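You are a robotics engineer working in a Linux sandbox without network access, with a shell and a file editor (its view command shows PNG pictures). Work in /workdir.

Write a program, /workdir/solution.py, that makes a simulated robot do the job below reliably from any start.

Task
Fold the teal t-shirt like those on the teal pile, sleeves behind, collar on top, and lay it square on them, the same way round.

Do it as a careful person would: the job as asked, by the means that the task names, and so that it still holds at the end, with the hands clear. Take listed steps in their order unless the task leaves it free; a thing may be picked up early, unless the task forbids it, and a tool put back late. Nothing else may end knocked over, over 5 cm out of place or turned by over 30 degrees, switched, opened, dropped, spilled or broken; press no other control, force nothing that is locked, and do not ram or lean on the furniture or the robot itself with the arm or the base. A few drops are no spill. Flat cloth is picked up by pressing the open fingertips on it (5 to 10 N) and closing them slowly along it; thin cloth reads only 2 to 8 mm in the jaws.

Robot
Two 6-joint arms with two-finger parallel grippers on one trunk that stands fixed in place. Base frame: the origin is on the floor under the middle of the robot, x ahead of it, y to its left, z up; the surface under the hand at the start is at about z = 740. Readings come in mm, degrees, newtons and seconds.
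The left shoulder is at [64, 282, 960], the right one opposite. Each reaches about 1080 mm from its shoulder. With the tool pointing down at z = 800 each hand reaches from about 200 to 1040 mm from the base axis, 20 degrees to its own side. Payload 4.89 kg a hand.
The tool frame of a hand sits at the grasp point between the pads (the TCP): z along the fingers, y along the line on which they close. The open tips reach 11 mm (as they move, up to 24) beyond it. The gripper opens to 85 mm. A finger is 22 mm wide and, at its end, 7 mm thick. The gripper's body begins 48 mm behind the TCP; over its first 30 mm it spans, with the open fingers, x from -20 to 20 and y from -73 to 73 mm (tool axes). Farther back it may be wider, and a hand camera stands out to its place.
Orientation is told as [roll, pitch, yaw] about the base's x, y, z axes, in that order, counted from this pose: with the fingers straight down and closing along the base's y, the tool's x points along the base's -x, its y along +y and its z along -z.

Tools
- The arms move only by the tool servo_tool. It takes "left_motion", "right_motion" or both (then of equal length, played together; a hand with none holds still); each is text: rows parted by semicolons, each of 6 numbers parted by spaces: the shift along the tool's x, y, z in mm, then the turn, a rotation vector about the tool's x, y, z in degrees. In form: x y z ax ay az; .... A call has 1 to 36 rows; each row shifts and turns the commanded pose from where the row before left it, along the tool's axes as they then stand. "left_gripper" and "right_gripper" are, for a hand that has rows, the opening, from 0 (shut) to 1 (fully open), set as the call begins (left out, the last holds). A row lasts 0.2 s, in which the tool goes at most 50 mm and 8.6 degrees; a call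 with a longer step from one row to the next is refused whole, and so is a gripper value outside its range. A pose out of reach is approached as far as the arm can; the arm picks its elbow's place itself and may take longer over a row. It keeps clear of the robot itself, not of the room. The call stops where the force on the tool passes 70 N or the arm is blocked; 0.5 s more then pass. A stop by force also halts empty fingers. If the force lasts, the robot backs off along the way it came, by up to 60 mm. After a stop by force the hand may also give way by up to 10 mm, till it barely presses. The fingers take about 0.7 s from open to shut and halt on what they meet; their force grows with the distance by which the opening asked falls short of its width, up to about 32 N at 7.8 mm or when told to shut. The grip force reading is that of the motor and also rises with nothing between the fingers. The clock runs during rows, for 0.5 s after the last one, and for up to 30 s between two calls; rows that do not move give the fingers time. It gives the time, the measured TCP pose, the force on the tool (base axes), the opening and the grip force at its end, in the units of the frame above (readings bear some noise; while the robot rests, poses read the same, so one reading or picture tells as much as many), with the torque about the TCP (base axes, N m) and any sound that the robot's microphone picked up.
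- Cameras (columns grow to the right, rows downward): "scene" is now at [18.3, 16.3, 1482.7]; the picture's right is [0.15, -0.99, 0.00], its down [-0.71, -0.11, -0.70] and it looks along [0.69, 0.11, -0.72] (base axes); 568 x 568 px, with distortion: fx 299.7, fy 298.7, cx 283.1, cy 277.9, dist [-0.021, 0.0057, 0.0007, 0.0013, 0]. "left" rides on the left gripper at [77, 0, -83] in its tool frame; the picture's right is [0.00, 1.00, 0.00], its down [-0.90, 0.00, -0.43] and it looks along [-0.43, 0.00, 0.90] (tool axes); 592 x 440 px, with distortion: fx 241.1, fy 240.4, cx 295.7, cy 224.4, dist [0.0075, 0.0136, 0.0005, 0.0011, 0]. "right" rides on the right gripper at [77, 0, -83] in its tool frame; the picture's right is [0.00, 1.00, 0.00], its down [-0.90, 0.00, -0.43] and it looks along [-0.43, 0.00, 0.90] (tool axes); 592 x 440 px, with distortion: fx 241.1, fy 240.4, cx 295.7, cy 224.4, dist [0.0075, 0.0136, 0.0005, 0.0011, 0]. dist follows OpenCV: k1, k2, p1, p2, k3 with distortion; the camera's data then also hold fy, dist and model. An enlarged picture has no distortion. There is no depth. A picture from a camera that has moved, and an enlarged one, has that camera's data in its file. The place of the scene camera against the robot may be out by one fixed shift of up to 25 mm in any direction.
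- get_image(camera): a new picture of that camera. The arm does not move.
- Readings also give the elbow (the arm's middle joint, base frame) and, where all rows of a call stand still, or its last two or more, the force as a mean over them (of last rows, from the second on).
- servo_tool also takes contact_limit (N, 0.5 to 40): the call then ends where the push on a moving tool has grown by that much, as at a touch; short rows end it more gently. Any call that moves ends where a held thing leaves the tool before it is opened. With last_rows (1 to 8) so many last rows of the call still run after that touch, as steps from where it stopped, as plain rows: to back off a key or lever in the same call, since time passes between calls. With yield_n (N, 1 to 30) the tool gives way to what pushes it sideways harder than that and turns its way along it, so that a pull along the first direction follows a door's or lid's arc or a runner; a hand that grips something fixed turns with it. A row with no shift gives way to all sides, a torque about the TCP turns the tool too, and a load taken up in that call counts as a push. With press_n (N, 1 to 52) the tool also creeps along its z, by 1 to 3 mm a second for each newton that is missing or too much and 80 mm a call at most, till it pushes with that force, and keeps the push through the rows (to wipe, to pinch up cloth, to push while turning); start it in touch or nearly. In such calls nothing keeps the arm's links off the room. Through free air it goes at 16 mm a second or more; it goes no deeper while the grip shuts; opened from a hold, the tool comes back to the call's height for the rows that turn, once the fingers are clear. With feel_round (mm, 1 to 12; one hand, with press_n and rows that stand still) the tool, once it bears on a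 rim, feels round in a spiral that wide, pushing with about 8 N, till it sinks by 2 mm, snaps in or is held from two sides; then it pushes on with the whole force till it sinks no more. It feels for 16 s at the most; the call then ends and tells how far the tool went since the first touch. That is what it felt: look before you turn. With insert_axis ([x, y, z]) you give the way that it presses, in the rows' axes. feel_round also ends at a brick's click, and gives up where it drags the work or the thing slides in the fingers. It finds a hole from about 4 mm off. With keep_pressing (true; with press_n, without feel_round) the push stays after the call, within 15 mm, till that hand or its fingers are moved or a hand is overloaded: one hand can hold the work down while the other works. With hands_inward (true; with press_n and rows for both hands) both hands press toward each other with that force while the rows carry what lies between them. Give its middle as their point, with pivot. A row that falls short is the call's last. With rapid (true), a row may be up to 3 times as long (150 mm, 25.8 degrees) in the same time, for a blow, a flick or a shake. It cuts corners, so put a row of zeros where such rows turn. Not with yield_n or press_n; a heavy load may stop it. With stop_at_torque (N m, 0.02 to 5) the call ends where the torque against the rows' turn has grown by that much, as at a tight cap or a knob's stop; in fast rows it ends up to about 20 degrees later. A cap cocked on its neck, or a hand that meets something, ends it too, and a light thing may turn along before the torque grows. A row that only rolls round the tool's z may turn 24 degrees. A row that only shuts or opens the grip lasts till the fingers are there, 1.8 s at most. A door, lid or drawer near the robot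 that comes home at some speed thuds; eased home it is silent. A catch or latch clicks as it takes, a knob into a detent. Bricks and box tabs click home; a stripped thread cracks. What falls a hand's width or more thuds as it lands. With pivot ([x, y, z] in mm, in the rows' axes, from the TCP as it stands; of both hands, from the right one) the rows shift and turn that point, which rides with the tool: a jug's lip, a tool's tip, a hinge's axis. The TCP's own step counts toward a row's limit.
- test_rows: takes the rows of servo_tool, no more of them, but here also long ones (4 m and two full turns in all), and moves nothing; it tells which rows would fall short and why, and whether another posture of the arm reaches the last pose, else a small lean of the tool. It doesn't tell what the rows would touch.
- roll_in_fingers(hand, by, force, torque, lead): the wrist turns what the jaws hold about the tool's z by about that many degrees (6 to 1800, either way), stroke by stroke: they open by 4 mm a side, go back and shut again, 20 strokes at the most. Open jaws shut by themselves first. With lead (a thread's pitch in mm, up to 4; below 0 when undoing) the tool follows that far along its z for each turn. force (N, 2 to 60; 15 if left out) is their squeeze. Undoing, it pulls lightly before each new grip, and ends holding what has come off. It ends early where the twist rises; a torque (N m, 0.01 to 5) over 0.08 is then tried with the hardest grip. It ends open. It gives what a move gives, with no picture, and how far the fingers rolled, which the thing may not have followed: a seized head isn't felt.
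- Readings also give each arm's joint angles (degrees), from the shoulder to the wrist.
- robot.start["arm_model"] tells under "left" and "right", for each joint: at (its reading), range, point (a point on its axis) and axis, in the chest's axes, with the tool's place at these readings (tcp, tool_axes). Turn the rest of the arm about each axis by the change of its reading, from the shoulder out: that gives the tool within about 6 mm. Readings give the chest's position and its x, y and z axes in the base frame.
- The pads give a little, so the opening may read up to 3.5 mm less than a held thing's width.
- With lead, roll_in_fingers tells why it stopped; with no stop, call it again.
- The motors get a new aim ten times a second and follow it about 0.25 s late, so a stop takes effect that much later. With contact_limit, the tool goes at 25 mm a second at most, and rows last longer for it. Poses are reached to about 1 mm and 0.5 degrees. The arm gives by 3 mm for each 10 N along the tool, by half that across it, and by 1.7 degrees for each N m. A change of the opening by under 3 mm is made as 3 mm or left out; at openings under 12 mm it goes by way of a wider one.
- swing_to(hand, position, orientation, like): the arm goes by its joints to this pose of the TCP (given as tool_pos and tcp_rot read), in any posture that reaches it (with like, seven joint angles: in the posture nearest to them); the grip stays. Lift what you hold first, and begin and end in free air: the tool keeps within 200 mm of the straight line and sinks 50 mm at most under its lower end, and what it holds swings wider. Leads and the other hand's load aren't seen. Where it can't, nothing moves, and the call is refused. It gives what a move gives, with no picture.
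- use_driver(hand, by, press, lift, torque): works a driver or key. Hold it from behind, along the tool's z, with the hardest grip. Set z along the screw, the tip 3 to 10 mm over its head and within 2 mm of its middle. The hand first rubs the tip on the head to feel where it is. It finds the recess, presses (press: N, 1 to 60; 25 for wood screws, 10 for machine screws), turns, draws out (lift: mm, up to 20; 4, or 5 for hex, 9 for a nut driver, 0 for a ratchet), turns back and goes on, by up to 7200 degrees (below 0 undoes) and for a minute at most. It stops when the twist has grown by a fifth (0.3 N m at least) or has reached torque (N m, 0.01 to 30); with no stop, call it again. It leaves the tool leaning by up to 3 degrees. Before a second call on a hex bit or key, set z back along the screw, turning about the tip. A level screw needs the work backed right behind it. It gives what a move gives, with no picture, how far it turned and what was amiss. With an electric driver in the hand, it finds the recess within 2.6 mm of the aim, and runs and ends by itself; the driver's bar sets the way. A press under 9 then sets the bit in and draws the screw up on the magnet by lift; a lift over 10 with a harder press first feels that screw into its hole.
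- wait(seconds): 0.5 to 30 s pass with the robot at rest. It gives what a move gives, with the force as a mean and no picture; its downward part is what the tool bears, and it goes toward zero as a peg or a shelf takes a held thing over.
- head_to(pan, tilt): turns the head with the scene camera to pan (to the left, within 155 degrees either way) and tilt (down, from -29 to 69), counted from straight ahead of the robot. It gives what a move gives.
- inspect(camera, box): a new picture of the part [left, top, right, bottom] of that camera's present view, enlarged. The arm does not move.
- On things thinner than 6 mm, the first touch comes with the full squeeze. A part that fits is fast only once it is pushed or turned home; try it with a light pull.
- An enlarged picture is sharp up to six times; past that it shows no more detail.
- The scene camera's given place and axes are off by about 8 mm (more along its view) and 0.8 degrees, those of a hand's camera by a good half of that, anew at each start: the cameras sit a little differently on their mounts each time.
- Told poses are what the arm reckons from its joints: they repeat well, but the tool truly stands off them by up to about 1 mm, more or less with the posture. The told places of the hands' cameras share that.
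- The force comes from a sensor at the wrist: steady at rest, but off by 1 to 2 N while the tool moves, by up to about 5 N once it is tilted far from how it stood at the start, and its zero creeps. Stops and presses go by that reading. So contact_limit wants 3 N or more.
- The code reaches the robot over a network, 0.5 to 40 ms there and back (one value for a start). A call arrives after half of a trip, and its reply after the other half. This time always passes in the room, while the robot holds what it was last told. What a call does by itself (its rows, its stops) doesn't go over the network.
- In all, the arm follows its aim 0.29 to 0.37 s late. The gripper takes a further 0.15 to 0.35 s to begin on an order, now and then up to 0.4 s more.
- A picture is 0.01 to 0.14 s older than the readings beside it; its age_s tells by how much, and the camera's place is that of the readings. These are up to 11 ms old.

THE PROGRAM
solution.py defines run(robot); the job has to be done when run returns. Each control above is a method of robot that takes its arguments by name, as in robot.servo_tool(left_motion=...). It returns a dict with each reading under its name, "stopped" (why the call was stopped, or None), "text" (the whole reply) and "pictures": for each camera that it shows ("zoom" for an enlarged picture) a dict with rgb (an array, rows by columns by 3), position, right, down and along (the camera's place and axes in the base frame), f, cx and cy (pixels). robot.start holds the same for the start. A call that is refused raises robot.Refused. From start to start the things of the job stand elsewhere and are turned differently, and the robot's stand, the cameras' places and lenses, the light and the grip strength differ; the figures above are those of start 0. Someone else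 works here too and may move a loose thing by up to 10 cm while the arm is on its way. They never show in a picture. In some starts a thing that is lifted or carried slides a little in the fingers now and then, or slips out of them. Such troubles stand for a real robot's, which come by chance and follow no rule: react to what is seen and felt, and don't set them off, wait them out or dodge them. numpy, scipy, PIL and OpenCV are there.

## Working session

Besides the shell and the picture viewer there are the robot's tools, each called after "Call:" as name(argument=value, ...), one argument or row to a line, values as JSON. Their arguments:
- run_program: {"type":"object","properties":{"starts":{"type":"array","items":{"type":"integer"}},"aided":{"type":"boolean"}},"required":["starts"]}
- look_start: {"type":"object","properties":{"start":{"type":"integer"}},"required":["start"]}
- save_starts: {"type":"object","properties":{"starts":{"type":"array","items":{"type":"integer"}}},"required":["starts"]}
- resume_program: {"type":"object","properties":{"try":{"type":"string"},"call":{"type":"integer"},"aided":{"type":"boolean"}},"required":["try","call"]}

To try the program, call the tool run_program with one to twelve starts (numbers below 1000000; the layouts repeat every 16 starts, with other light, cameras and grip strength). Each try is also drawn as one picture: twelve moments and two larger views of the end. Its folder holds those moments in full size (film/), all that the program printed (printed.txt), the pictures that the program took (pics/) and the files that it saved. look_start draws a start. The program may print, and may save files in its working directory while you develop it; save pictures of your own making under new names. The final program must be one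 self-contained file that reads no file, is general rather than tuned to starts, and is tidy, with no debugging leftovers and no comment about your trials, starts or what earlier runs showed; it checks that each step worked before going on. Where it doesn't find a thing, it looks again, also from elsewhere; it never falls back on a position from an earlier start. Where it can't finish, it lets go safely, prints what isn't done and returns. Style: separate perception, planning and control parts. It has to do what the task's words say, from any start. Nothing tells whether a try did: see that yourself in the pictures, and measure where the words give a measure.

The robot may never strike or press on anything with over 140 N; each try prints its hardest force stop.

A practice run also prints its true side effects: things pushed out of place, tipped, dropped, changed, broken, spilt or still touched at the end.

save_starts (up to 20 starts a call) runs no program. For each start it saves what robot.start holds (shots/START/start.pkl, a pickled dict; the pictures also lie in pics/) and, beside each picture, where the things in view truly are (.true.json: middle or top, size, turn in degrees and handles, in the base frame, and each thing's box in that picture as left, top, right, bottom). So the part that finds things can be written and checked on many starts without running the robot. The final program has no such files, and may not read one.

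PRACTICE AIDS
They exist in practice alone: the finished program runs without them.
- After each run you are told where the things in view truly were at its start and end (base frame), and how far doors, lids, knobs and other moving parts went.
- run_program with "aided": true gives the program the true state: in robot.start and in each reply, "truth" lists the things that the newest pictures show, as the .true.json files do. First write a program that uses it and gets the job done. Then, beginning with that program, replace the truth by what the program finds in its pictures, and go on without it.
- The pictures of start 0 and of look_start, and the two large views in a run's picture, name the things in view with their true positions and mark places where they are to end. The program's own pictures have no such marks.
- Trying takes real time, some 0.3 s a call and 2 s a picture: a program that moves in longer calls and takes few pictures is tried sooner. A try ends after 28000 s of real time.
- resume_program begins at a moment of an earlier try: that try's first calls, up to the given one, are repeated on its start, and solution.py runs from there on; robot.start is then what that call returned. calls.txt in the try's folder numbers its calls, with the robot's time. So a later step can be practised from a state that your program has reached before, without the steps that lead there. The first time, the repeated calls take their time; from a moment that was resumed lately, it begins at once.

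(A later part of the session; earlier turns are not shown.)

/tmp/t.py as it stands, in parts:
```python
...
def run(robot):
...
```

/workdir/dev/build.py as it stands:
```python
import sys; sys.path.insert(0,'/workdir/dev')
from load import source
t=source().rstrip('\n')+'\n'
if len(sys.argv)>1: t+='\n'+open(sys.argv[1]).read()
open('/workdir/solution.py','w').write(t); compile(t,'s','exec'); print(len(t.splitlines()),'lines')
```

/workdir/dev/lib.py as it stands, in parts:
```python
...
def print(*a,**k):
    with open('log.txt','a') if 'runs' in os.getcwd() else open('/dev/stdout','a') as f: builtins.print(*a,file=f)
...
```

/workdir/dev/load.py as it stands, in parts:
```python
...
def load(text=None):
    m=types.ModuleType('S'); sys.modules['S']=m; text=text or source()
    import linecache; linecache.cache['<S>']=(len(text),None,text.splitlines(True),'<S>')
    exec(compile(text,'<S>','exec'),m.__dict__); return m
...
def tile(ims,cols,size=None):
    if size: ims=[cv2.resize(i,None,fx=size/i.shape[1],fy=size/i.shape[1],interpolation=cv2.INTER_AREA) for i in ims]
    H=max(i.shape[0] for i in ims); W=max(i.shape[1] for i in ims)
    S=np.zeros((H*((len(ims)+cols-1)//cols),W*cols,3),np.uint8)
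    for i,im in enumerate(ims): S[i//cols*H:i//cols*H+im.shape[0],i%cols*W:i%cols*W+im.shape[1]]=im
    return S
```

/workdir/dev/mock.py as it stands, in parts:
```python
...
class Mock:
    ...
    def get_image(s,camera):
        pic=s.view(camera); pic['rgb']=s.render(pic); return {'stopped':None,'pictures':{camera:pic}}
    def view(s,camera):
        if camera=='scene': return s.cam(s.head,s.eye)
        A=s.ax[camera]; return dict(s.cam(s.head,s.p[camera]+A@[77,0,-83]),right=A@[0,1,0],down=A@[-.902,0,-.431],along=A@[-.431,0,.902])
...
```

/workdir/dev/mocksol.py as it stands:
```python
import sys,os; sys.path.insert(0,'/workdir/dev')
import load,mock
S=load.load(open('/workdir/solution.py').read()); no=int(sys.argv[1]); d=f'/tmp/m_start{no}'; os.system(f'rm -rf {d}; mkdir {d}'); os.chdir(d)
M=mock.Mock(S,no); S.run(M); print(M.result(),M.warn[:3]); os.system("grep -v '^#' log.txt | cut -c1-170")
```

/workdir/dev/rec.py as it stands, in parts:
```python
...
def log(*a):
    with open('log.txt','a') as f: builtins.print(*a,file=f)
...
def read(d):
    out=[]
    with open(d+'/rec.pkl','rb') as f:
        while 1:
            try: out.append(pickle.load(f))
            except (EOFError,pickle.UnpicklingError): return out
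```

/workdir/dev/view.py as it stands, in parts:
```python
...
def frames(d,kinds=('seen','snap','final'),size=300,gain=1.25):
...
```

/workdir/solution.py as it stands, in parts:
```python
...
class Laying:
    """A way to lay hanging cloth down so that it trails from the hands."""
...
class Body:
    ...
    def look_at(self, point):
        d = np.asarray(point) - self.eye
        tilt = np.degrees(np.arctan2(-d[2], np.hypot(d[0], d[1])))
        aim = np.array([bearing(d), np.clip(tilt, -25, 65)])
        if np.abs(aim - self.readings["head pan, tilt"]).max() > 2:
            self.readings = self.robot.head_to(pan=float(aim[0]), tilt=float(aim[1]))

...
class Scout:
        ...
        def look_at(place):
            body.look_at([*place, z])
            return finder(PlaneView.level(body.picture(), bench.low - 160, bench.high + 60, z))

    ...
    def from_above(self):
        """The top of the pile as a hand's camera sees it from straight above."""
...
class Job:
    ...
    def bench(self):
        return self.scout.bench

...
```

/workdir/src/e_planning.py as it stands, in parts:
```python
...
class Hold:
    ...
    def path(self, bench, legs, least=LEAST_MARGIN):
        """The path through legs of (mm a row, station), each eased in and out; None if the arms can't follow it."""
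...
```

View /tmp/o.png

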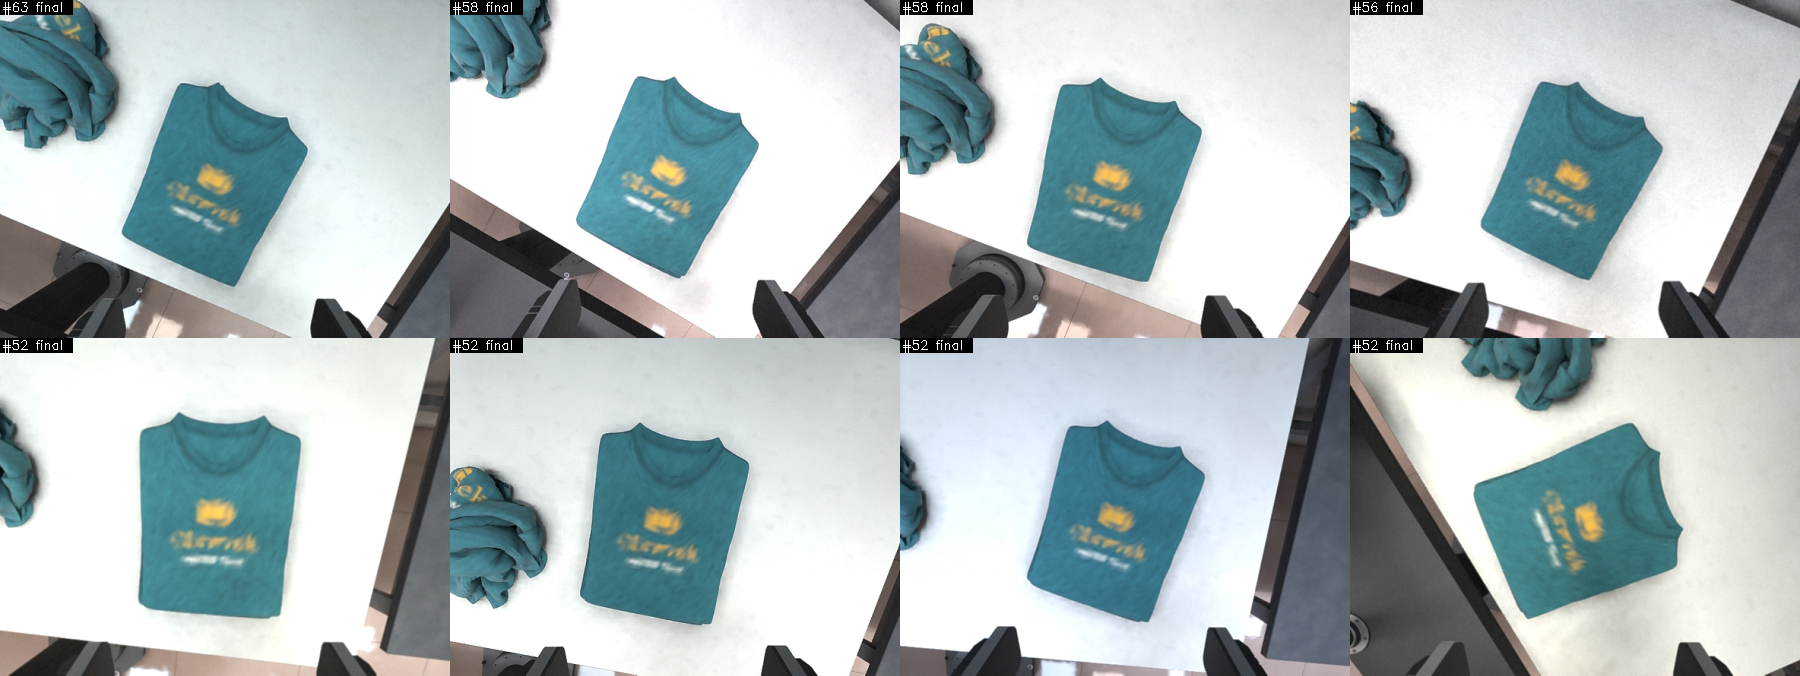

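```bash
cd /workdir; cat > /tmp/v10.py <<'EOF'
LIMIT=3900
def variant(no):
    G=globals(); i=no%16
    G['FOLD_TENSION']=(3.5,6.0)[i%2]
    G['TUCK_OVERSHOOT']=(8.0,25.0)[i//2%2]
    G['STRIP_INSET']=(22.0,32.0)[(i+i//2)%2]
    G['STACKING']=Laying((15,40)[(i//4)%2],28)
    G['STRIP_TOLERANCE']=40.0
def main(job,R,no):
    take=job.take
    def take2(move,poses):
        if move=='stack': job.scout.from_above(); job.body.look_at([*job.bench.pile.centre,740])
        take(move,poses)
    job.take=take2
    job.run()
EOF
cat dev/trail.py /tmp/v10.py > /tmp/t.py; python3 dev/build.py /tmp/t.py; export OMP_NUM_THREADS=1; cp solution.py /tmp/sol_010.py; sed -i 's/LIMIT=3900/LIMIT=100/' solution.py; timeout 400 python3 dev/mocksol.py 1 | tail -32; cp /tmp/sol_010.py solution.py
```

```text
1850 lines
PILE [ 589. -440.] [-10.1 396.  287.5 775.8 740. ]
FIT share 0.51 up 1 area 216 [742.09, 49.02, 219.63, -0.06, -0.09, -0.01]
MOVE shoulder and shoulder
FIT share 0.43 up 0 area 244 [298.75, -9.82, 185.01, -0.06, -0.09, -0.01]
PILE [ 588. -439.] [-10.  395.4 287.4 775.8 740. ]
FIT share 0.87 up 1 area 289 [587.55, -25.07, 186.31, 0.0, -0.06, 0.01]
MOVE hem and hem
FIT share 0.77 up 1 area 323 [401.79, 5.38, 0.76, 0.03, -0.02, 0.0]
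PILE [ 588. -440.] [ -9.9 396.6 287.  775.8 740. ]
FIT share 0.81 up 1 area 305 [567.95, 47.68, 188.26, -0.02, -0.0, 0.02]
MOVE first side
PILE [ 588. -439.] [-10.  395.5 287.  775.8 740. ]
FIT share 0.87 up 1 area 266 [652.7, 298.93, 278.66, -0.0, 0.04, -0.01]
OFFSET 184
MOVE hem and shoulder
FIT share 0.62 up 0 area 263 [265.56, -39.92, 269.41, -0.05, -0.09, 0.01]
PILE [ 588. -440.] [-10.1 396.  287.5 775.8 740. ]
FIT share 0.81 up 1 area 303 [579.58, 216.81, 269.09, -0.0, -0.0, 0.0]
MOVE first side
PILE [ 588. -439.] [-10.  395.2 286.9 775.8 740. ]
FIT share 0.86 up 1 area 260 [656.04, 300.5, 280.33, -0.0, 0.01, -0.01]
OFFSET 161
MOVE second side
PILE [ 588. -439.] [-10.  395.9 287.4 775.8 740. ]
FIT share 0.84 up 1 area 171 [676.36, 300.43, 280.78, -0.01, -0.09, 0.01]
FLAWS {'too wide': 12, 'too narrow': 24, 'collar aside': 27, 'sleeve out': -3, 'too short': -1}
PILE [ 561. -374.] [-10.  395.5 286.8 775.8 740. ]
MOVE stack
PILE [ 562. -374.] [-10.  396.1 287.  775.8 740. ]
PILE [ 577. -431.] [ -9.3 396.1 287.  775.8 740. ]
MOVES ['one corner', 'ends', 'shoulder and shoulder', 'hem and hem', 'first side', 'hem and shoulder', 'first side', 'second side', 'stack']
x -187..212 y -197..189 neck [190. -34.] pile moved 2 []
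```

Call:
run_program(
  starts=[32,33,34,35,36,37,38,39,40,41,42,46],
  aided=true,
)

```text
start 32: the program ran to its end; ended at 301 s after 193 calls; force stops 0; side effects: none; picture: runs/010_start32/film.png
truly, at the start (base frame, mm): teal t-shirt middle [597.0, -36.0, 781.0], its own corners (two of the hem, then the upper outer ends) [[460.0, 6.0, 742.0], [596.0, -17.0, 741.0], [512.0, -114.0, 743.0], [526.0, 42.0, 741.0]], the middle of its top edge [737.0, -44.0, 749.0], 13% lying open; folded teal t-shirt middle [565.0, -487.0, 769.0], turned -86.0 degrees; folded teal t-shirt middle [568.0, -480.0, 749.0], turned -89.0 degrees
truly, at the end (base frame, mm): teal t-shirt middle [574.0, -490.0, 789.0], its own corners (two of the hem, then the upper outer ends) [[717.0, -335.0, 753.0], [676.0, -610.0, 793.0], [636.0, -607.0, 800.0], [645.0, -372.0, 784.0]], the middle of its top edge [725.0, -470.0, 792.0], 36% lying open; folded teal t-shirt middle [565.0, -487.0, 769.0], turned -86.0 degrees

start 33: the program ran to its end; ended at 299 s after 185 calls; force stops 0; side effects: none; picture: runs/010_start33/film.png
truly, at the start (base frame, mm): teal t-shirt middle [447.0, 52.0, 781.0], its own corners (two of the hem, then the upper outer ends) [[306.0, 73.0, 742.0], [444.0, 70.0, 741.0], [375.0, -38.0, 743.0], [366.0, 119.0, 741.0]], the middle of its top edge [587.0, 66.0, 749.0], 13% lying open; folded teal t-shirt middle [575.0, -436.0, 769.0], turned -100.0 degrees; folded teal t-shirt middle [579.0, -433.0, 749.0], turned -102.0 degrees
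truly, at the end (base frame, mm): teal t-shirt middle [563.0, -433.0, 782.0], its own corners (two of the hem, then the upper outer ends) [[675.0, -319.0, 751.0], [609.0, -536.0, 781.0], [630.0, -599.0, 776.0], [728.0, -306.0, 742.0]], the middle of its top edge [739.0, -472.0, 781.0], 37% lying open; folded teal t-shirt middle [569.0, -441.0, 769.0], turned -102.0 degrees; folded teal t-shirt middle [573.0, -441.0, 749.0], turned -104.0 degrees

start 34: the program ran to its end; ended at 399 s after 240 calls; force stops 0; side effects: staff shirt is still touched; picture: runs/010_start34/film.png
truly, at the start (base frame, mm): teal t-shirt middle [765.0, -89.0, 781.0], its own corners (two of the hem, then the upper outer ends) [[640.0, -20.0, 742.0], [769.0, -71.0, 741.0], [665.0, -148.0, 743.0], [712.0, 2.0, 741.0]], the middle of its top edge [901.0, -125.0, 749.0], 13% lying open; folded teal t-shirt middle [762.0, -591.0, 769.0], turned -103.0 degrees; folded teal t-shirt middle [766.0, -584.0, 749.0], turned -106.0 degrees
truly, at the end (base frame, mm): teal t-shirt middle [785.0, 116.0, 746.0], its own corners (two of the hem, then the upper outer ends) [[670.0, 11.0, 752.0], [919.0, -275.0, 763.0], [479.0, 5.0, 741.0], [889.0, 462.0, 746.0]], the middle of its top edge [648.0, 332.0, 746.0], 60% lying open

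start 35: the program ran to its end; ended at 997 s after 760 calls; force stops 0; side effects: staff shirt on the floor; staff pile was pushed out of place; picture: runs/010_start35/film.png
truly, at the start (base frame, mm): teal t-shirt middle [625.0, -256.0, 781.0], its own corners (two of the hem, then the upper outer ends) [[491.0, -208.0, 742.0], [626.0, -237.0, 741.0], [537.0, -330.0, 743.0], [559.0, -175.0, 741.0]], the middle of its top edge [765.0, -270.0, 749.0], 13% lying open; folded teal t-shirt middle [710.0, -571.0, 769.0], turned -91.0 degrees; folded teal t-shirt middle [715.0, -569.0, 749.0], turned -94.0 degrees
truly, at the end (base frame, mm): teal t-shirt middle [364.0, 294.0, 37.0], its own corners (two of the hem, then the upper outer ends) [[281.0, 67.0, 2.0], [393.0, 265.0, 12.0], [272.0, 397.0, 1.0], [307.0, 211.0, 1.0]], the middle of its top edge [366.0, 250.0, 4.0], 17% lying open

start 36: the program ran to its end; ended at 400 s after 248 calls; force stops 0; side effects: none; picture: runs/010_start36/film.png
truly, at the start (base frame, mm): teal t-shirt middle [707.0, -155.0, 781.0], its own corners (two of the hem, then the upper outer ends) [[599.0, -61.0, 742.0], [715.0, -138.0, 741.0], [598.0, -192.0, 743.0], [675.0, -55.0, 741.0]], the middle of its top edge [832.0, -219.0, 749.0], 13% lying open; folded teal t-shirt middle [714.0, -523.0, 769.0], turned -110.0 degrees; folded teal t-shirt middle [717.0, -511.0, 749.0], turned -112.0 degrees
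truly, at the end (base frame, mm): teal t-shirt middle [678.0, 71.0, 747.0], its own corners (two of the hem, then the upper outer ends) [[1016.0, 145.0, 741.0], [843.0, 444.0, 743.0], [369.0, 199.0, 706.0], [670.0, -201.0, 758.0]], the middle of its top edge [511.0, -138.0, 743.0], 71% lying open

start 37: the program ran to its end; ended at 422 s after 254 calls; force stops 0; side effects: staff shirt is still touched; picture: runs/010_start37/film.png
truly, at the start (base frame, mm): teal t-shirt middle [731.0, -188.0, 781.0], its own corners (two of the hem, then the upper outer ends) [[589.0, -203.0, 742.0], [724.0, -171.0, 741.0], [684.0, -293.0, 743.0], [636.0, -144.0, 741.0]], the middle of its top edge [863.0, -139.0, 749.0], 13% lying open; folded teal t-shirt middle [823.0, -525.0, 769.0], turned -89.0 degrees
truly, at the end (base frame, mm): teal t-shirt middle [646.0, 54.0, 1109.0], its own corners (two of the hem, then the upper outer ends) [[671.0, -131.0, 1422.0], [661.0, 212.0, 1429.0], [664.0, 227.0, 916.0], [588.0, -157.0, 895.0]], the middle of its top edge [622.0, 30.0, 808.0], 16% lying open

start 38: the program ran to its end; ended at 412 s after 249 calls; force stops 0; side effects: staff shirt is still touched; picture: runs/010_start38/film.png
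truly, at the start (base frame, mm): teal t-shirt middle [713.0, -66.0, 781.0], its own corners (two of the hem, then the upper outer ends) [[592.0, 10.0, 742.0], [717.0, -48.0, 741.0], [610.0, -119.0, 743.0], [665.0, 28.0, 741.0]], the middle of its top edge [846.0, -110.0, 749.0], 13% lying open; folded teal t-shirt middle [684.0, -452.0, 769.0], turned -69.0 degrees; folded teal t-shirt middle [683.0, -452.0, 749.0], turned -72.0 degrees
truly, at the end (base frame, mm): teal t-shirt middle [704.0, 66.0, 746.0], its own corners (two of the hem, then the upper outer ends) [[544.0, 373.0, 742.0], [450.0, 287.0, 741.0], [870.0, -38.0, 745.0], [776.0, -81.0, 741.0]], the middle of its top edge [888.0, -168.0, 742.0], 53% lying open

start 39: the program ran to its end; ended at 362 s after 227 calls; force stops 0; side effects: staff shirt is still touched; picture: runs/010_start39/film.png
truly, at the start (base frame, mm): teal t-shirt middle [690.0, 13.0, 781.0], its own corners (two of the hem, then the upper outer ends) [[550.0, 43.0, 742.0], [688.0, 31.0, 741.0], [612.0, -72.0, 743.0], [613.0, 84.0, 741.0]], the middle of its top edge [830.0, 18.0, 749.0], 13% lying open; folded teal t-shirt middle [721.0, -487.0, 769.0], turned -92.0 degrees; folded teal t-shirt middle [726.0, -486.0, 749.0], turned -94.0 degrees
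truly, at the end (base frame, mm): teal t-shirt middle [672.0, 71.0, 745.0], its own corners (two of the hem, then the upper outer ends) [[361.0, 23.0, 670.0], [485.0, -263.0, 743.0], [862.0, -103.0, 753.0], [669.0, 386.0, 741.0]], the middle of its top edge [882.0, 157.0, 753.0], 75% lying open

start 40: the program ran to its end; ended at 421 s after 250 calls; force stops 0; side effects: none; picture: runs/010_start40/film.png
truly, at the start (base frame, mm): teal t-shirt middle [669.0, 1.0, 781.0], its own corners (two of the hem, then the upper outer ends) [[528.0, 26.0, 742.0], [667.0, 19.0, 741.0], [594.0, -87.0, 743.0], [590.0, 70.0, 741.0]], the middle of its top edge [809.0, 10.0, 749.0], 13% lying open; folded teal t-shirt middle [712.0, -553.0, 769.0], turned -85.0 degrees; folded teal t-shirt middle [716.0, -545.0, 749.0], turned -88.0 degrees
truly, at the end (base frame, mm): teal t-shirt middle [692.0, -552.0, 785.0], its own corners (two of the hem, then the upper outer ends) [[813.0, -424.0, 790.0], [778.0, -674.0, 742.0], [816.0, -684.0, 784.0], [791.0, -487.0, 788.0]], the middle of its top edge [874.0, -516.0, 781.0], 36% lying open

start 41: the program ran to its end; ended at 252 s after 159 calls; force stops 0; side effects: none; picture: runs/010_start41/film.png
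truly, at the start (base frame, mm): teal t-shirt middle [440.0, 232.0, 781.0], its own corners (two of the hem, then the upper outer ends) [[298.0, 217.0, 742.0], [433.0, 249.0, 741.0], [393.0, 127.0, 743.0], [345.0, 276.0, 741.0]], the middle of its top edge [572.0, 280.0, 749.0], 13% lying open; folded teal t-shirt middle [480.0, -151.0, 769.0], turned -84.0 degrees; folded teal t-shirt middle [483.0, -141.0, 749.0], turned -86.0 degrees
truly, at the end (base frame, mm): teal t-shirt middle [473.0, -169.0, 783.0], its own corners (two of the hem, then the upper outer ends) [[563.0, 0.0, 759.0], [577.0, -275.0, 782.0], [616.0, -293.0, 768.0], [565.0, -21.0, 787.0]], the middle of its top edge [665.0, -181.0, 782.0], 39% lying open

start 42: the program ran to its end; ended at 431 s after 260 calls; force stops 0; side effects: staff shirt is still touched; picture: runs/010_start42/film.png
truly, at the start (base frame, mm): teal t-shirt middle [509.0, 290.0, 781.0], its own corners (two of the hem, then the upper outer ends) [[369.0, 317.0, 742.0], [507.0, 309.0, 741.0], [433.0, 203.0, 743.0], [431.0, 360.0, 741.0]], the middle of its top edge [650.0, 297.0, 749.0], 13% lying open; folded teal t-shirt middle [428.0, -34.0, 769.0], turned -97.0 degrees; folded teal t-shirt middle [432.0, -34.0, 749.0], turned -100.0 degrees
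truly, at the end (base frame, mm): teal t-shirt middle [633.0, 595.0, 749.0], its own corners (two of the hem, then the upper outer ends) [[560.0, 285.0, 743.0], [585.0, 350.0, 742.0], [788.0, 846.0, 741.0], [343.0, 603.0, 752.0]], the middle of its top edge [609.0, 834.0, 749.0], 69% lying open; folded teal t-shirt middle [428.0, -34.0, 769.0], turned -97.0 degrees; folded teal t-shirt middle [432.0, -34.0, 749.0], turned -100.0 degrees

start 46: the program ran to its end; ended at 404 s after 254 calls; force stops 0; side effects: staff pile was pushed out of place; staff shirt is still touched; picture: runs/010_start46/film.png
truly, at the start (base frame, mm): teal t-shirt middle [541.0, 169.0, 781.0], its own corners (two of the hem, then the upper outer ends) [[415.0, 236.0, 742.0], [544.0, 187.0, 741.0], [443.0, 108.0, 743.0], [486.0, 259.0, 741.0]], the middle of its top edge [678.0, 136.0, 749.0], 13% lying open; folded teal t-shirt middle [470.0, -336.0, 769.0], turned -84.0 degrees; folded teal t-shirt middle [473.0, -326.0, 749.0], turned -86.0 degrees
truly, at the end (base frame, mm): teal t-shirt middle [529.0, 385.0, 747.0], its own corners (two of the hem, then the upper outer ends) [[678.0, 729.0, 742.0], [501.0, 754.0, 741.0], [527.0, 209.0, 741.0], [454.0, 220.0, 745.0]], the middle of its top edge [492.0, 82.0, 742.0], 57% lying open; folded teal t-shirt middle [497.0, -267.0, 769.0], turned -84.0 degrees; folded teal t-shirt middle [493.0, -265.0, 749.0], turned -85.0 degrees
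```

```bash
cd /workdir; for d in runs/010_start*; do echo "== $d"; grep -v '^#\|^PILE\|^FIT' $d/log.txt | sed 's/MOVE //; s/shoulder/sh/g; s/ and /+/; s/FLAWS//; s/too //g; s/[{}'"'"':]//g' | cut -c1-90 | grep -v "^MOVES" | uniq -c | sed 's/^ *1 //; s/^ *//' | head -45 | tr '\n' ';'; echo; done
```

```text
== runs/010_start32
one corner;ends;apex;hem+hem;apex;first side;OFFSET 149;second side;wide 18, narrow -10, collar aside 23, sleeve out -10, short -16;stack;
== runs/010_start33
one corner;ends;2 sh+sh;first side;OFFSET 146;second side;wide 11, narrow -1, collar aside 14, sleeve out -7, short -4;stack;
== runs/010_start34
one corner;ends;hem+sh;first side;OFFSET 168;second side;wide 20, narrow -7, collar aside 8, sleeve out 7, short -6;packet;3 apex;one corner;ends;sh+sh;TIME UP;
== runs/010_start35
2 one corner;TROUBLE the fingers caught no cloth;one corner;TROUBLE the fingers caught no cloth;one corner;TROUBLE the fingers caught no cloth;one corner;TROUBLE the fingers caught no cloth;one corner;TROUBLE the fingers caught no cloth;one corner;TROUBLE the fingers caught no cloth;one corner;TROUBLE the fingers caught no cloth;one corner;TROUBLE the fingers caught no cloth;one corner;TROUBLE the fingers caught no cloth;one corner;TROUBLE the fingers caught no cloth;one corner;TROUBLE the fingers caught no cloth;one corner;TROUBLE the fingers caught no cloth;one corner;TROUBLE the fingers caught no cloth;one corner;TROUBLE the fingers caught no cloth;one corner;TROUBLE the fingers caught no cloth;one corner;TROUBLE the fingers caught no cloth;one corner;TROUBLE the fingers caught no cloth;one corner;TROUBLE the fingers caught no cloth;one corner;TROUBLE the fingers caught no cloth;one corner;TROUBLE the fingers caught no cloth;one corner;TROUBLE the fingers caught no cloth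;one corner;TROUBLE the fingers caught no cloth;one corner;
== runs/010_start36
one corner;ends;TROUBLE the fingers caught no cloth;one corner;ends;hem+cuff;sh+sh;NONE plan_edge;apex;first side;OFFSET 177;second side;wide 16, narrow -6, collar aside 33, sleeve out -6, short -4;packet;wide 93, narrow -24, collar aside 8, sleeve out -1, short -3;one corner;ends;apex;TIME UP;
== runs/010_start37
one corner;ends;2 hem+hem;TROUBLE the fingers caught no cloth;hem+hem;first side;OFFSET 134;second side;wide 11, narrow 8, collar aside 12, sleeve out 0, short -4;packet;wide 56, narrow -23, collar aside 17, sleeve out -4, short -3;one corner;ends;apex;NONE plan_edge;2 apex;TIME UP;
== runs/010_start38
one corner;ends;hem+cuff;hem+sh;first side;2 apex;first side;apex;first side;OFFSET 161;second side;wide 8, narrow -2, collar aside 17, sleeve out -5, short -5;packet;TIME UP;
== runs/010_start39
one corner;ends;apex;first side;OFFSET 129;second side;wide 12, narrow 6, collar aside 14, sleeve out -1, short -9;packet;one corner;ends;NONE plan_edge;apex;NONE plan_edge;apex;NONE plan_edge;apex;TIME UP;
== runs/010_start40
one corner;ends;TROUBLE the fingers caught no cloth;one corner;ends;2 sh+sh;2 hem+sh;first side;OFFSET 148;second side;wide 18, narrow -10, collar aside 0, sleeve out -6, short -10;stack;
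== runs/010_start41
one corner;ends;NONE plan_edge;apex;first side;OFFSET 173;second side;wide 20, narrow -10, collar aside 25, sleeve out -1, short -5;stack;
== runs/010_start42
one corner;ends;apex;TROUBLE stopped in row 13 (right hand) the held thing left the tool; the commanded pose is;ends;sh+sh;apex;one corner;ends;sh+sh;one corner;TROUBLE a hand fell short;one corner;TROUBLE the fingers caught no cloth;one corner;ends;TIME UP;
== runs/010_start46
one corner;ends;TROUBLE the cloth slipped out of the fingers;ends;sh+sh;NONE plan_edge;one corner;ends;TROUBLE stopped in row 5 (left hand) the held thing left the tool; the commanded pose is n;ends;sh+sh;NONE plan_fold_pinches;hem+sh;first side;OFFSET 144;second side;wide 26, narrow -12, collar aside 7, sleeve out -5, short -10;OFFSET 143;OFFSET 163;first side;TIME UP;
```

```bash
cd /workdir; python3 dev/view.py 010_start32,010_start33,010_start40,010_start41 final 0:9 450
```

```text
8
```

View /tmp/o.png

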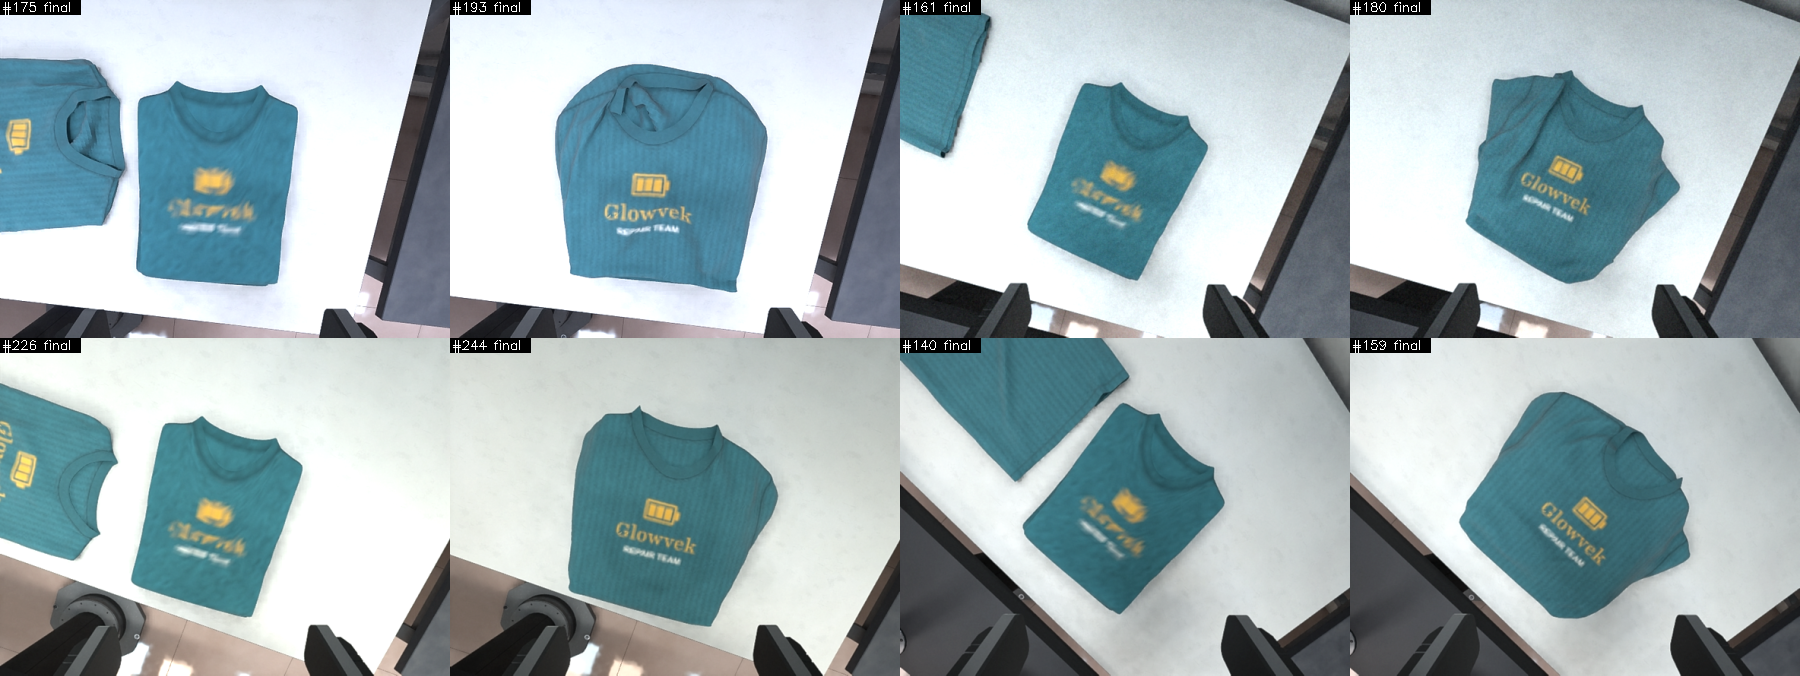

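```bash
cd /workdir; python3 dev/view.py 010_start32,010_start33,010_start40,010_start41 seen,snap -9: 300; python3 - <<'EOF'
import sys; sys.path.insert(0,'/workdir/dev')
import view,load,cv2
ims=[]
for d in ('32','33','40','41'):
    f=view.frames('/workdir/runs/010_start'+d,('seen','snap'),300); ims+=f[-8:-7]+f[-5:]
cv2.imwrite('/tmp/o.png',load.tile(ims,6))
EOF
```

```text
36
```

View /tmp/o.png

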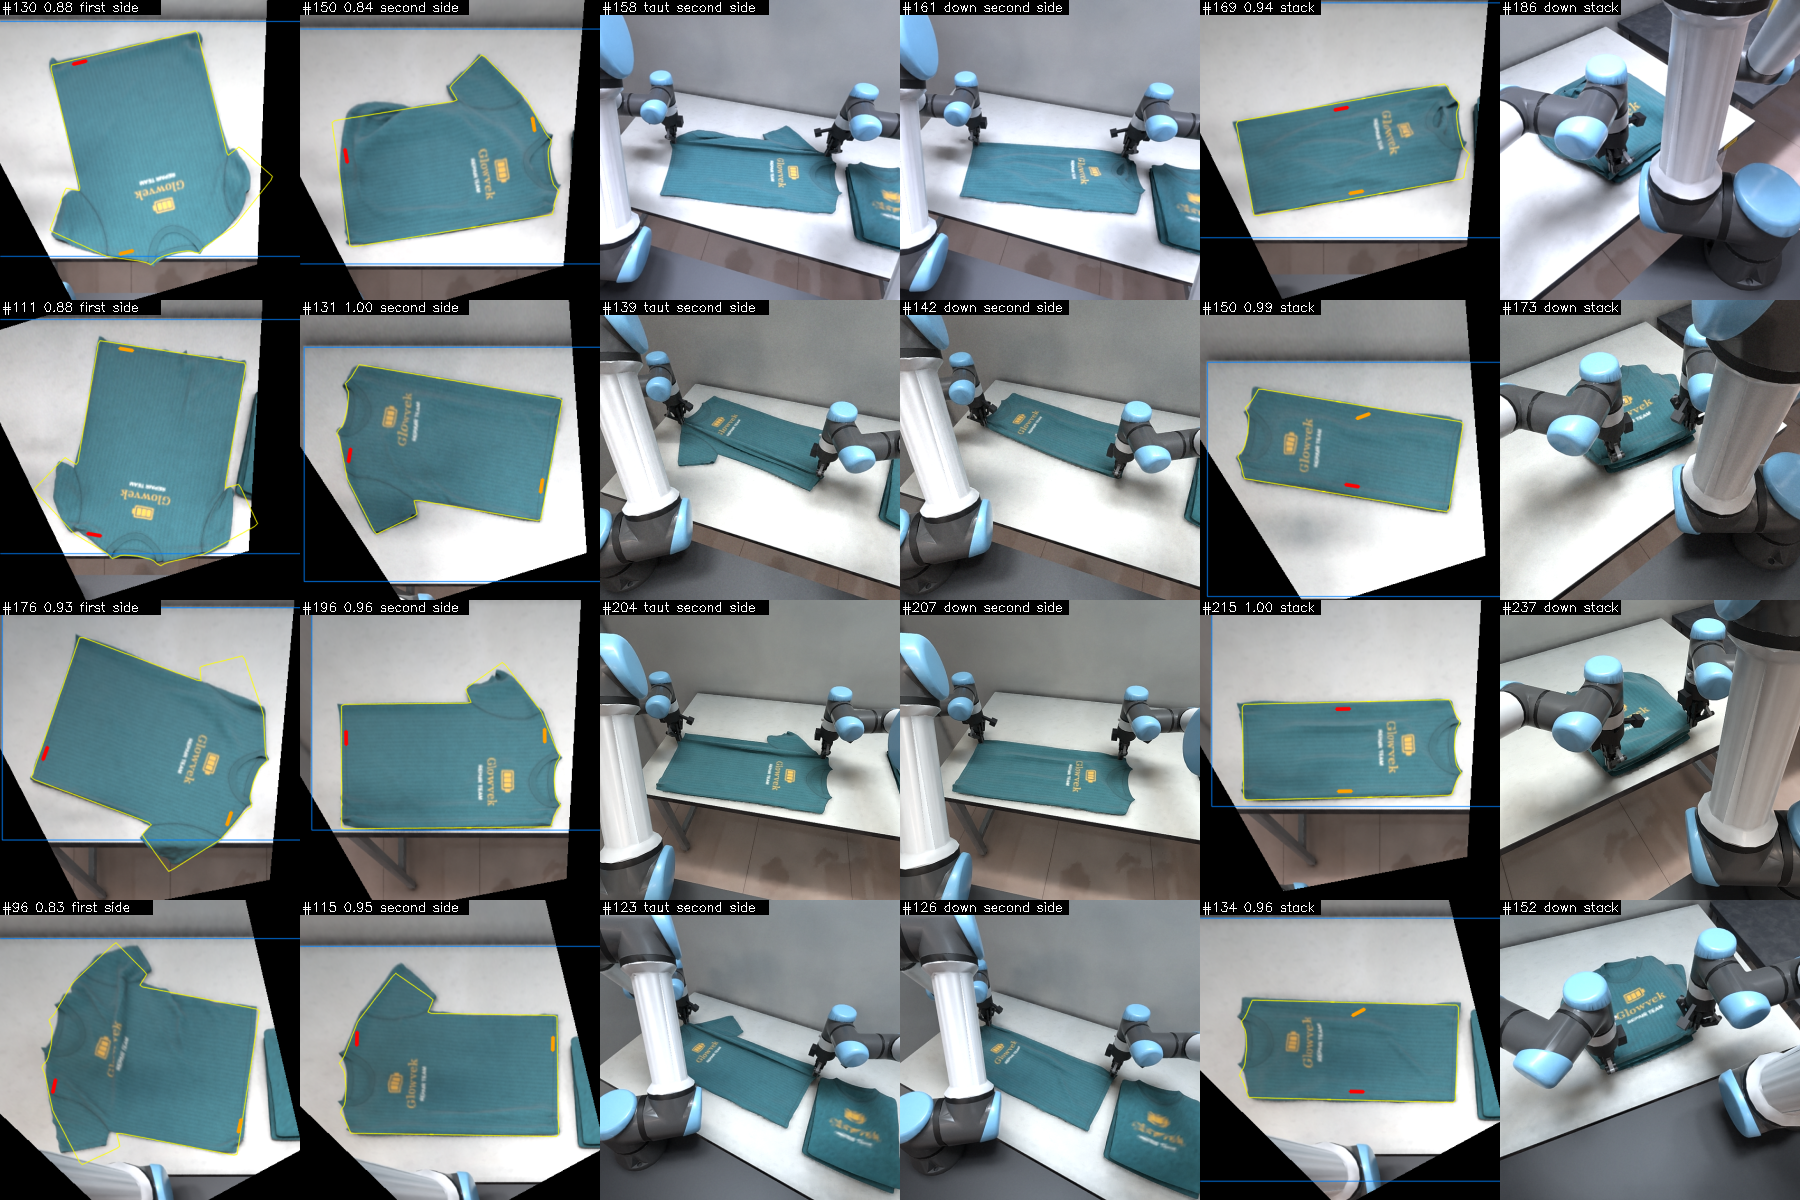

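```bash
cd /workdir; for d in 32 33 40 41 34 36 37 38 39; do echo -n "$d: "; python3 - <<EOF
import re
L=open('/workdir/runs/010_start$d/log.txt').read().split('\n')
for i,l in enumerate(L):
    if l in('MOVE first side','MOVE second side','MOVE stack','MOVE packet'):
        for m in L[i+1:i+9]:
            w=re.findall(r' w([\d.]+) g(\d+)',m)
            if len(w)==2 and float(w[0][0])<30: print(l[5:11],[x[0] for x in w],end='; '); break
print()
EOF
done; grep -A16 "MOVE stack" runs/010_start40/log.txt | cut -c1-200; python3 - <<'EOF'
import sys; sys.path.insert(0,'/workdir/dev')
import rec,load,cv2,numpy as np
ims=[]
for d in ('32','33','40','41'):
    R=rec.read('/workdir/runs/010_start'+d); i=[j for j,r in enumerate(R) if r[0]=='note:take' and r[1]['move']=='stack'][0]
    g=[r for r in R[i:] if r[0]=='get_image'][0]; ims.append(g[2]['pictures']['scene']['rgb'][...,::-1].copy())
for d in ('34','36','37','38','39'):
    R=rec.read('/workdir/runs/010_start'+d); i=[j for j,r in enumerate(R) if r[0]=='note:take' and r[1]['move']=='packet'][0]
    g=[r for r in R[i:] if r[0]=='note:seen']
    if g: ims.append(g[0][1]['picture']['rgb'][...,::-1].copy())
cv2.imwrite('/tmp/o.png',load.tile(ims,4,450))
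EOF
```

```text
32: first  ['5.3', '4.0']; second ['4.8', '3.5']; stack ['4.4', '5.9']; 
33: first  ['3.5', '3.2']; second ['3.5', '3.5']; stack ['5.5', '3.2']; 
40: first  ['4.3', '5.0']; second ['4.0', '4.7']; stack ['7.6', '4.3']; 
41: first  ['4.0', '3.6']; second ['3.6', '3.6']; stack ['2.0', '3.6']; 
34: first  ['6.1', '4.5']; second ['4.5', '3.5']; packet ['3.5', '3.5']; 
36: first  ['4.3', '4.3']; second ['3.6', '2.9']; packet ['5.3', '2.9']; 
37: first  ['3.8', '3.2']; second ['4.5', '3.5']; packet ['3.2', '3.8']; 
38: first  ['4.5', '4.0']; first  ['4.0', '4.8']; first  ['3.5', '3.5']; second ['4.0', '4.5']; packet ['6.7', '5.1']; 
39: first  ['5.5', '3.5']; second ['2.4', '3.5']; packet ['5.3', '4.4']; 
MOVE stack
#227 servo 2/3335 t=379.4  |L[751,215,867][0,0,2] F[0.3,0.5,-0.7] w39.6 g0 |R[491,207,866][0,0,1] F[0.2,-0.4,-0.2] w40.0 g0
#228 servo 9/3344 t=380.8  |L[750,212,770][0,0,2] F[0.8,0.1,0.3] w39.6 g0 |R[492,207,769][0,0,1] F[0.1,-0.5,1.8] w40.0 g0
#229 servo 20/3365 t=382.2 press_n |L[750,211,767][0,0,2] F[-0.2,-0.0,5.0] w40.0 g1 |R[492,207,767][0,0,1] F[0.2,-0.8,4.6] w40.0 g1
#230 servo 105/3469 t=387.8  |L[750,212,769][0,0,1] F[-0.4,-0.3,10.7] w7.6 g13 |R[492,207,768][0,0,1] F[-0.3,-0.7,8.3] w4.3 g7
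#231 servo 52/3521 t=391.6  |L[715,24,1209][-10,-4,48] F[-0.2,0.0,-1.2] w6.5 g10 |R[536,-176,1212][0,0,48] F[0.3,-0.9,-0.6] w2.9 g4
#232 get_i 3/3524 t=
#233 inspe 2/3526 t=
#234 inspe 3/3529 t=
PILE [ 659. -381.] [  3.6 358.3 272.1 778.2 739.7]
#235 servo 110/3639 t=399.7  |L[486,-256,821][0,0,94] F[2.2,0.3,2.4] w4.3 g26 |R[500,-527,823][0,0,94] F[0.7,-0.4,0.9] w2.9 g4
#236 get_i 2/3641 t=
#237 inspe 3/3644 t=
#238 servo 22/3666 t=401.2  |L[484,-255,820][0,0,94] F[0.9,0.0,0.8] w40.3 g0 |R[500,-527,823][0,0,94] F[0.3,-0.7,1.1] w39.6 g0
#239 servo 16/3682 t=404.3  |L[502,348,1181][0,0,0] F[0.1,0.0,0.0] w40.3 g0 |R[501,-351,1181][0,0,0] F[-0.2,-0.7,0.3] w39.6 g0
#240 servo 2/3685 t=406.6  |L[380,560,1150][0,0,0] F[0.1,0.0,-0.2] w40.3 g0 |R[607,-400,1219][0,13,-159] F[-0.2,-0.7,0.5] w85.0 g0
#241 servo 1/3686 t=408.3  |R[607,-400,1219][0,13,-159] F[-0.4,-0.7,0.6] w85.0 g0
```

View /tmp/o.png

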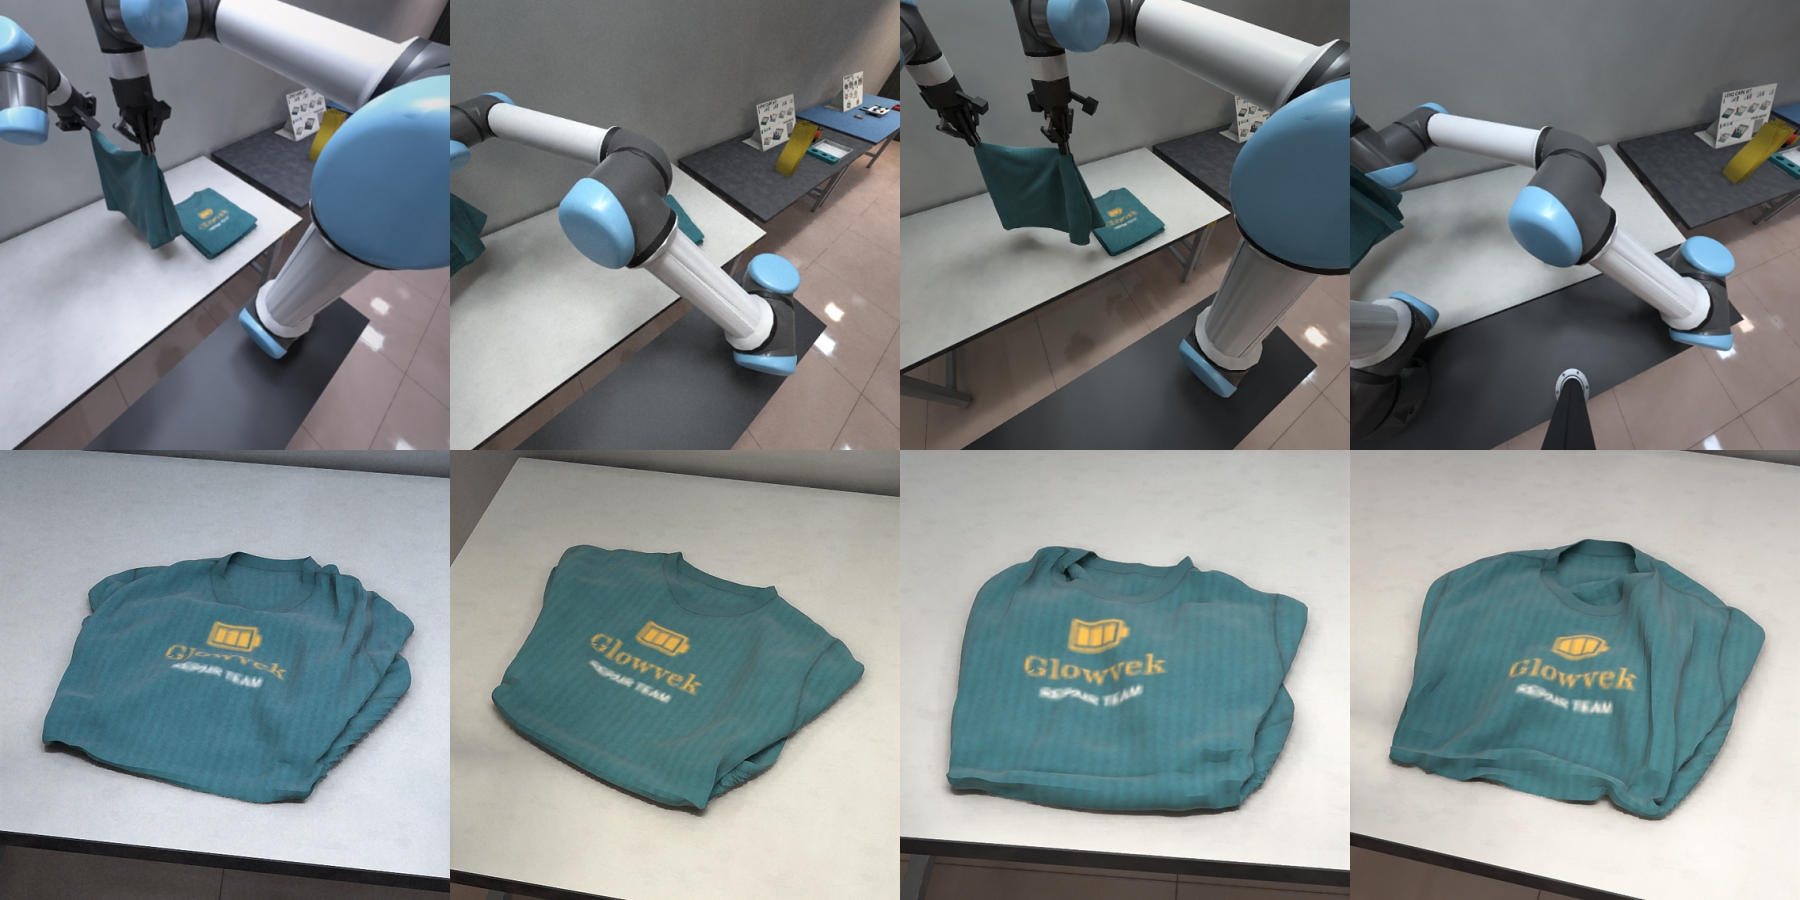

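```bash
cd /workdir
cat > solution.py <<'EOF'
import time
def run(robot):
    print(time.strftime('%H:%M:%S'), sorted(robot.start)[:40])
    for _ in range(8): robot.get_image(camera='scene')
    print(time.strftime('%H:%M:%S'))
EOF
head -30 runs/009_start9/calls.txt | cut -c1-120; for d in 32 33 40 41 34 39; do grep -B9 "^MOVE stack\|^MOVE packet" runs/010_start$d/log.txt | head -0; awk '/MOVE second side/{f=1} f&&/^#.*servo/{last=$0} f&&/FLAWS/{print FILENAME, substr(last,1,60); exit}' runs/010_start$d/log.txt; done
```

```text
1 1.9 s servo_tool
2 3.2 s head_to
3 3.3 s get_image
4 6.5 s servo_tool
5 8.8 s servo_tool
6 9.8 s head_to
7 9.8 s get_image
8 9.9 s inspect
9 10.0 s inspect
10 11.1 s servo_tool
11 14.2 s servo_tool
12 16.5 s servo_tool
13 18.3 s servo_tool
14 19.8 s servo_tool
15 20.9 s head_to
16 20.9 s get_image
17 20.9 s inspect
18 21.0 s inspect
19 23.3 s servo_tool
20 26.0 s servo_tool
21 28.3 s servo_tool
22 29.5 s head_to
23 29.5 s get_image
24 29.6 s inspect
25 29.7 s inspect
26 32.8 s servo_tool
27 33.9 s head_to
28 34.0 s get_image
29 34.3 s inspect
30 34.5 s inspect
runs/010_start32/log.txt #163 servo 9/2745 t=255.5  |L[501,351,1180][0,0,0] F[0.2,0.0
runs/010_start33/log.txt #144 servo 14/2249 t=231.9  |L[498,350,1179][0,0,0] F[0.4,0.
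runs/010_start40/log.txt #209 servo 13/3298 t=355.1  |L[500,350,1178][0,0,0] F[1.1,0.
runs/010_start41/log.txt #128 servo 12/2031 t=204.7  |L[499,350,1180][0,0,0] F[0.7,-0
runs/010_start34/log.txt #128 servo 15/1927 t=196.7  |L[500,352,1179][0,0,0] F[-0.4,-
runs/010_start39/log.txt #128 servo 17/1933 t=182.1  |L[499,349,1180][0,0,0] F[-1.2,0
```

Call:
resume_program(
  try="009_start9",
  call=12,
)

```text
start 9: the program ran to its end; ended at 17 s after 8 calls; force stops 0; side effects: none; picture: runs/011_start9/film.png
truly, at the start (base frame, mm): teal t-shirt middle [440.0, 232.0, 781.0], its own corners (two of the hem, then the upper outer ends) [[298.0, 217.0, 742.0], [433.0, 249.0, 741.0], [393.0, 127.0, 743.0], [345.0, 276.0, 741.0]], the middle of its top edge [572.0, 280.0, 749.0], 13% lying open; folded teal t-shirt middle [480.0, -151.0, 769.0], turned -84.0 degrees; folded teal t-shirt middle [483.0, -141.0, 749.0], turned -86.0 degrees
truly, at the end (base frame, mm): teal t-shirt middle [440.0, 232.0, 781.0], its own corners (two of the hem, then the upper outer ends) [[298.0, 217.0, 742.0], [433.0, 249.0, 741.0], [393.0, 127.0, 743.0], [345.0, 276.0, 741.0]], the middle of its top edge [572.0, 280.0, 749.0], 13% lying open
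21:17:57 ['arm_model', 'chest axes', 'chest position', 'clock', 'head pan, tilt', "left joints allow a turn about the tool's z of", 'left_contact_force', 'left_elbow', 'left_finger_force', 'left_gripper_width', 'left_joint angles', 'left_tcp_rot', 'left_tool_pos', 'left_wrist_torque', 'pictures', "right joints allow a turn about the tool's z of", 'right_contact_force', 'right_elbow', 'right_finger_force', 'right_gripper_width', 'right_joint angles', 'right_tcp_rot', 'right_tool_pos', 'right_wrist_torque', 'stopped', 'text']
21:18:04
```

Call:
resume_program(
  try="009_start10",
  call=12,
)

```text
start 10: the program ran to its end; ended at 16 s after 8 calls; force stops 0; side effects: none; picture: runs/012_start10/film.png
truly, at the start (base frame, mm): teal t-shirt middle [509.0, 290.0, 781.0], its own corners (two of the hem, then the upper outer ends) [[369.0, 317.0, 742.0], [507.0, 309.0, 741.0], [433.0, 203.0, 743.0], [431.0, 360.0, 741.0]], the middle of its top edge [650.0, 297.0, 749.0], 13% lying open; folded teal t-shirt middle [428.0, -34.0, 769.0], turned -97.0 degrees; folded teal t-shirt middle [432.0, -34.0, 749.0], turned -100.0 degrees
truly, at the end (base frame, mm): teal t-shirt middle [509.0, 290.0, 781.0], its own corners (two of the hem, then the upper outer ends) [[369.0, 317.0, 742.0], [507.0, 309.0, 741.0], [433.0, 203.0, 743.0], [431.0, 360.0, 741.0]], the middle of its top edge [650.0, 297.0, 749.0], 13% lying open
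21:19:01 ['arm_model', 'chest axes', 'chest position', 'clock', 'head pan, tilt', "left joints allow a turn about the tool's z of", 'left_contact_force', 'left_elbow', 'left_finger_force', 'left_gripper_width', 'left_joint angles', 'left_tcp_rot', 'left_tool_pos', 'left_wrist_torque', 'pictures', "right joints allow a turn about the tool's z of", 'right_contact_force', 'right_elbow', 'right_finger_force', 'right_gripper_width', 'right_joint angles', 'right_tcp_rot', 'right_tool_pos', 'right_wrist_torque', 'stopped', 'text']
21:19:08
```

```bash
ls /workdir/runs | tail -4
```

```text
010_start42
010_start46
011_start9
012_start10
```

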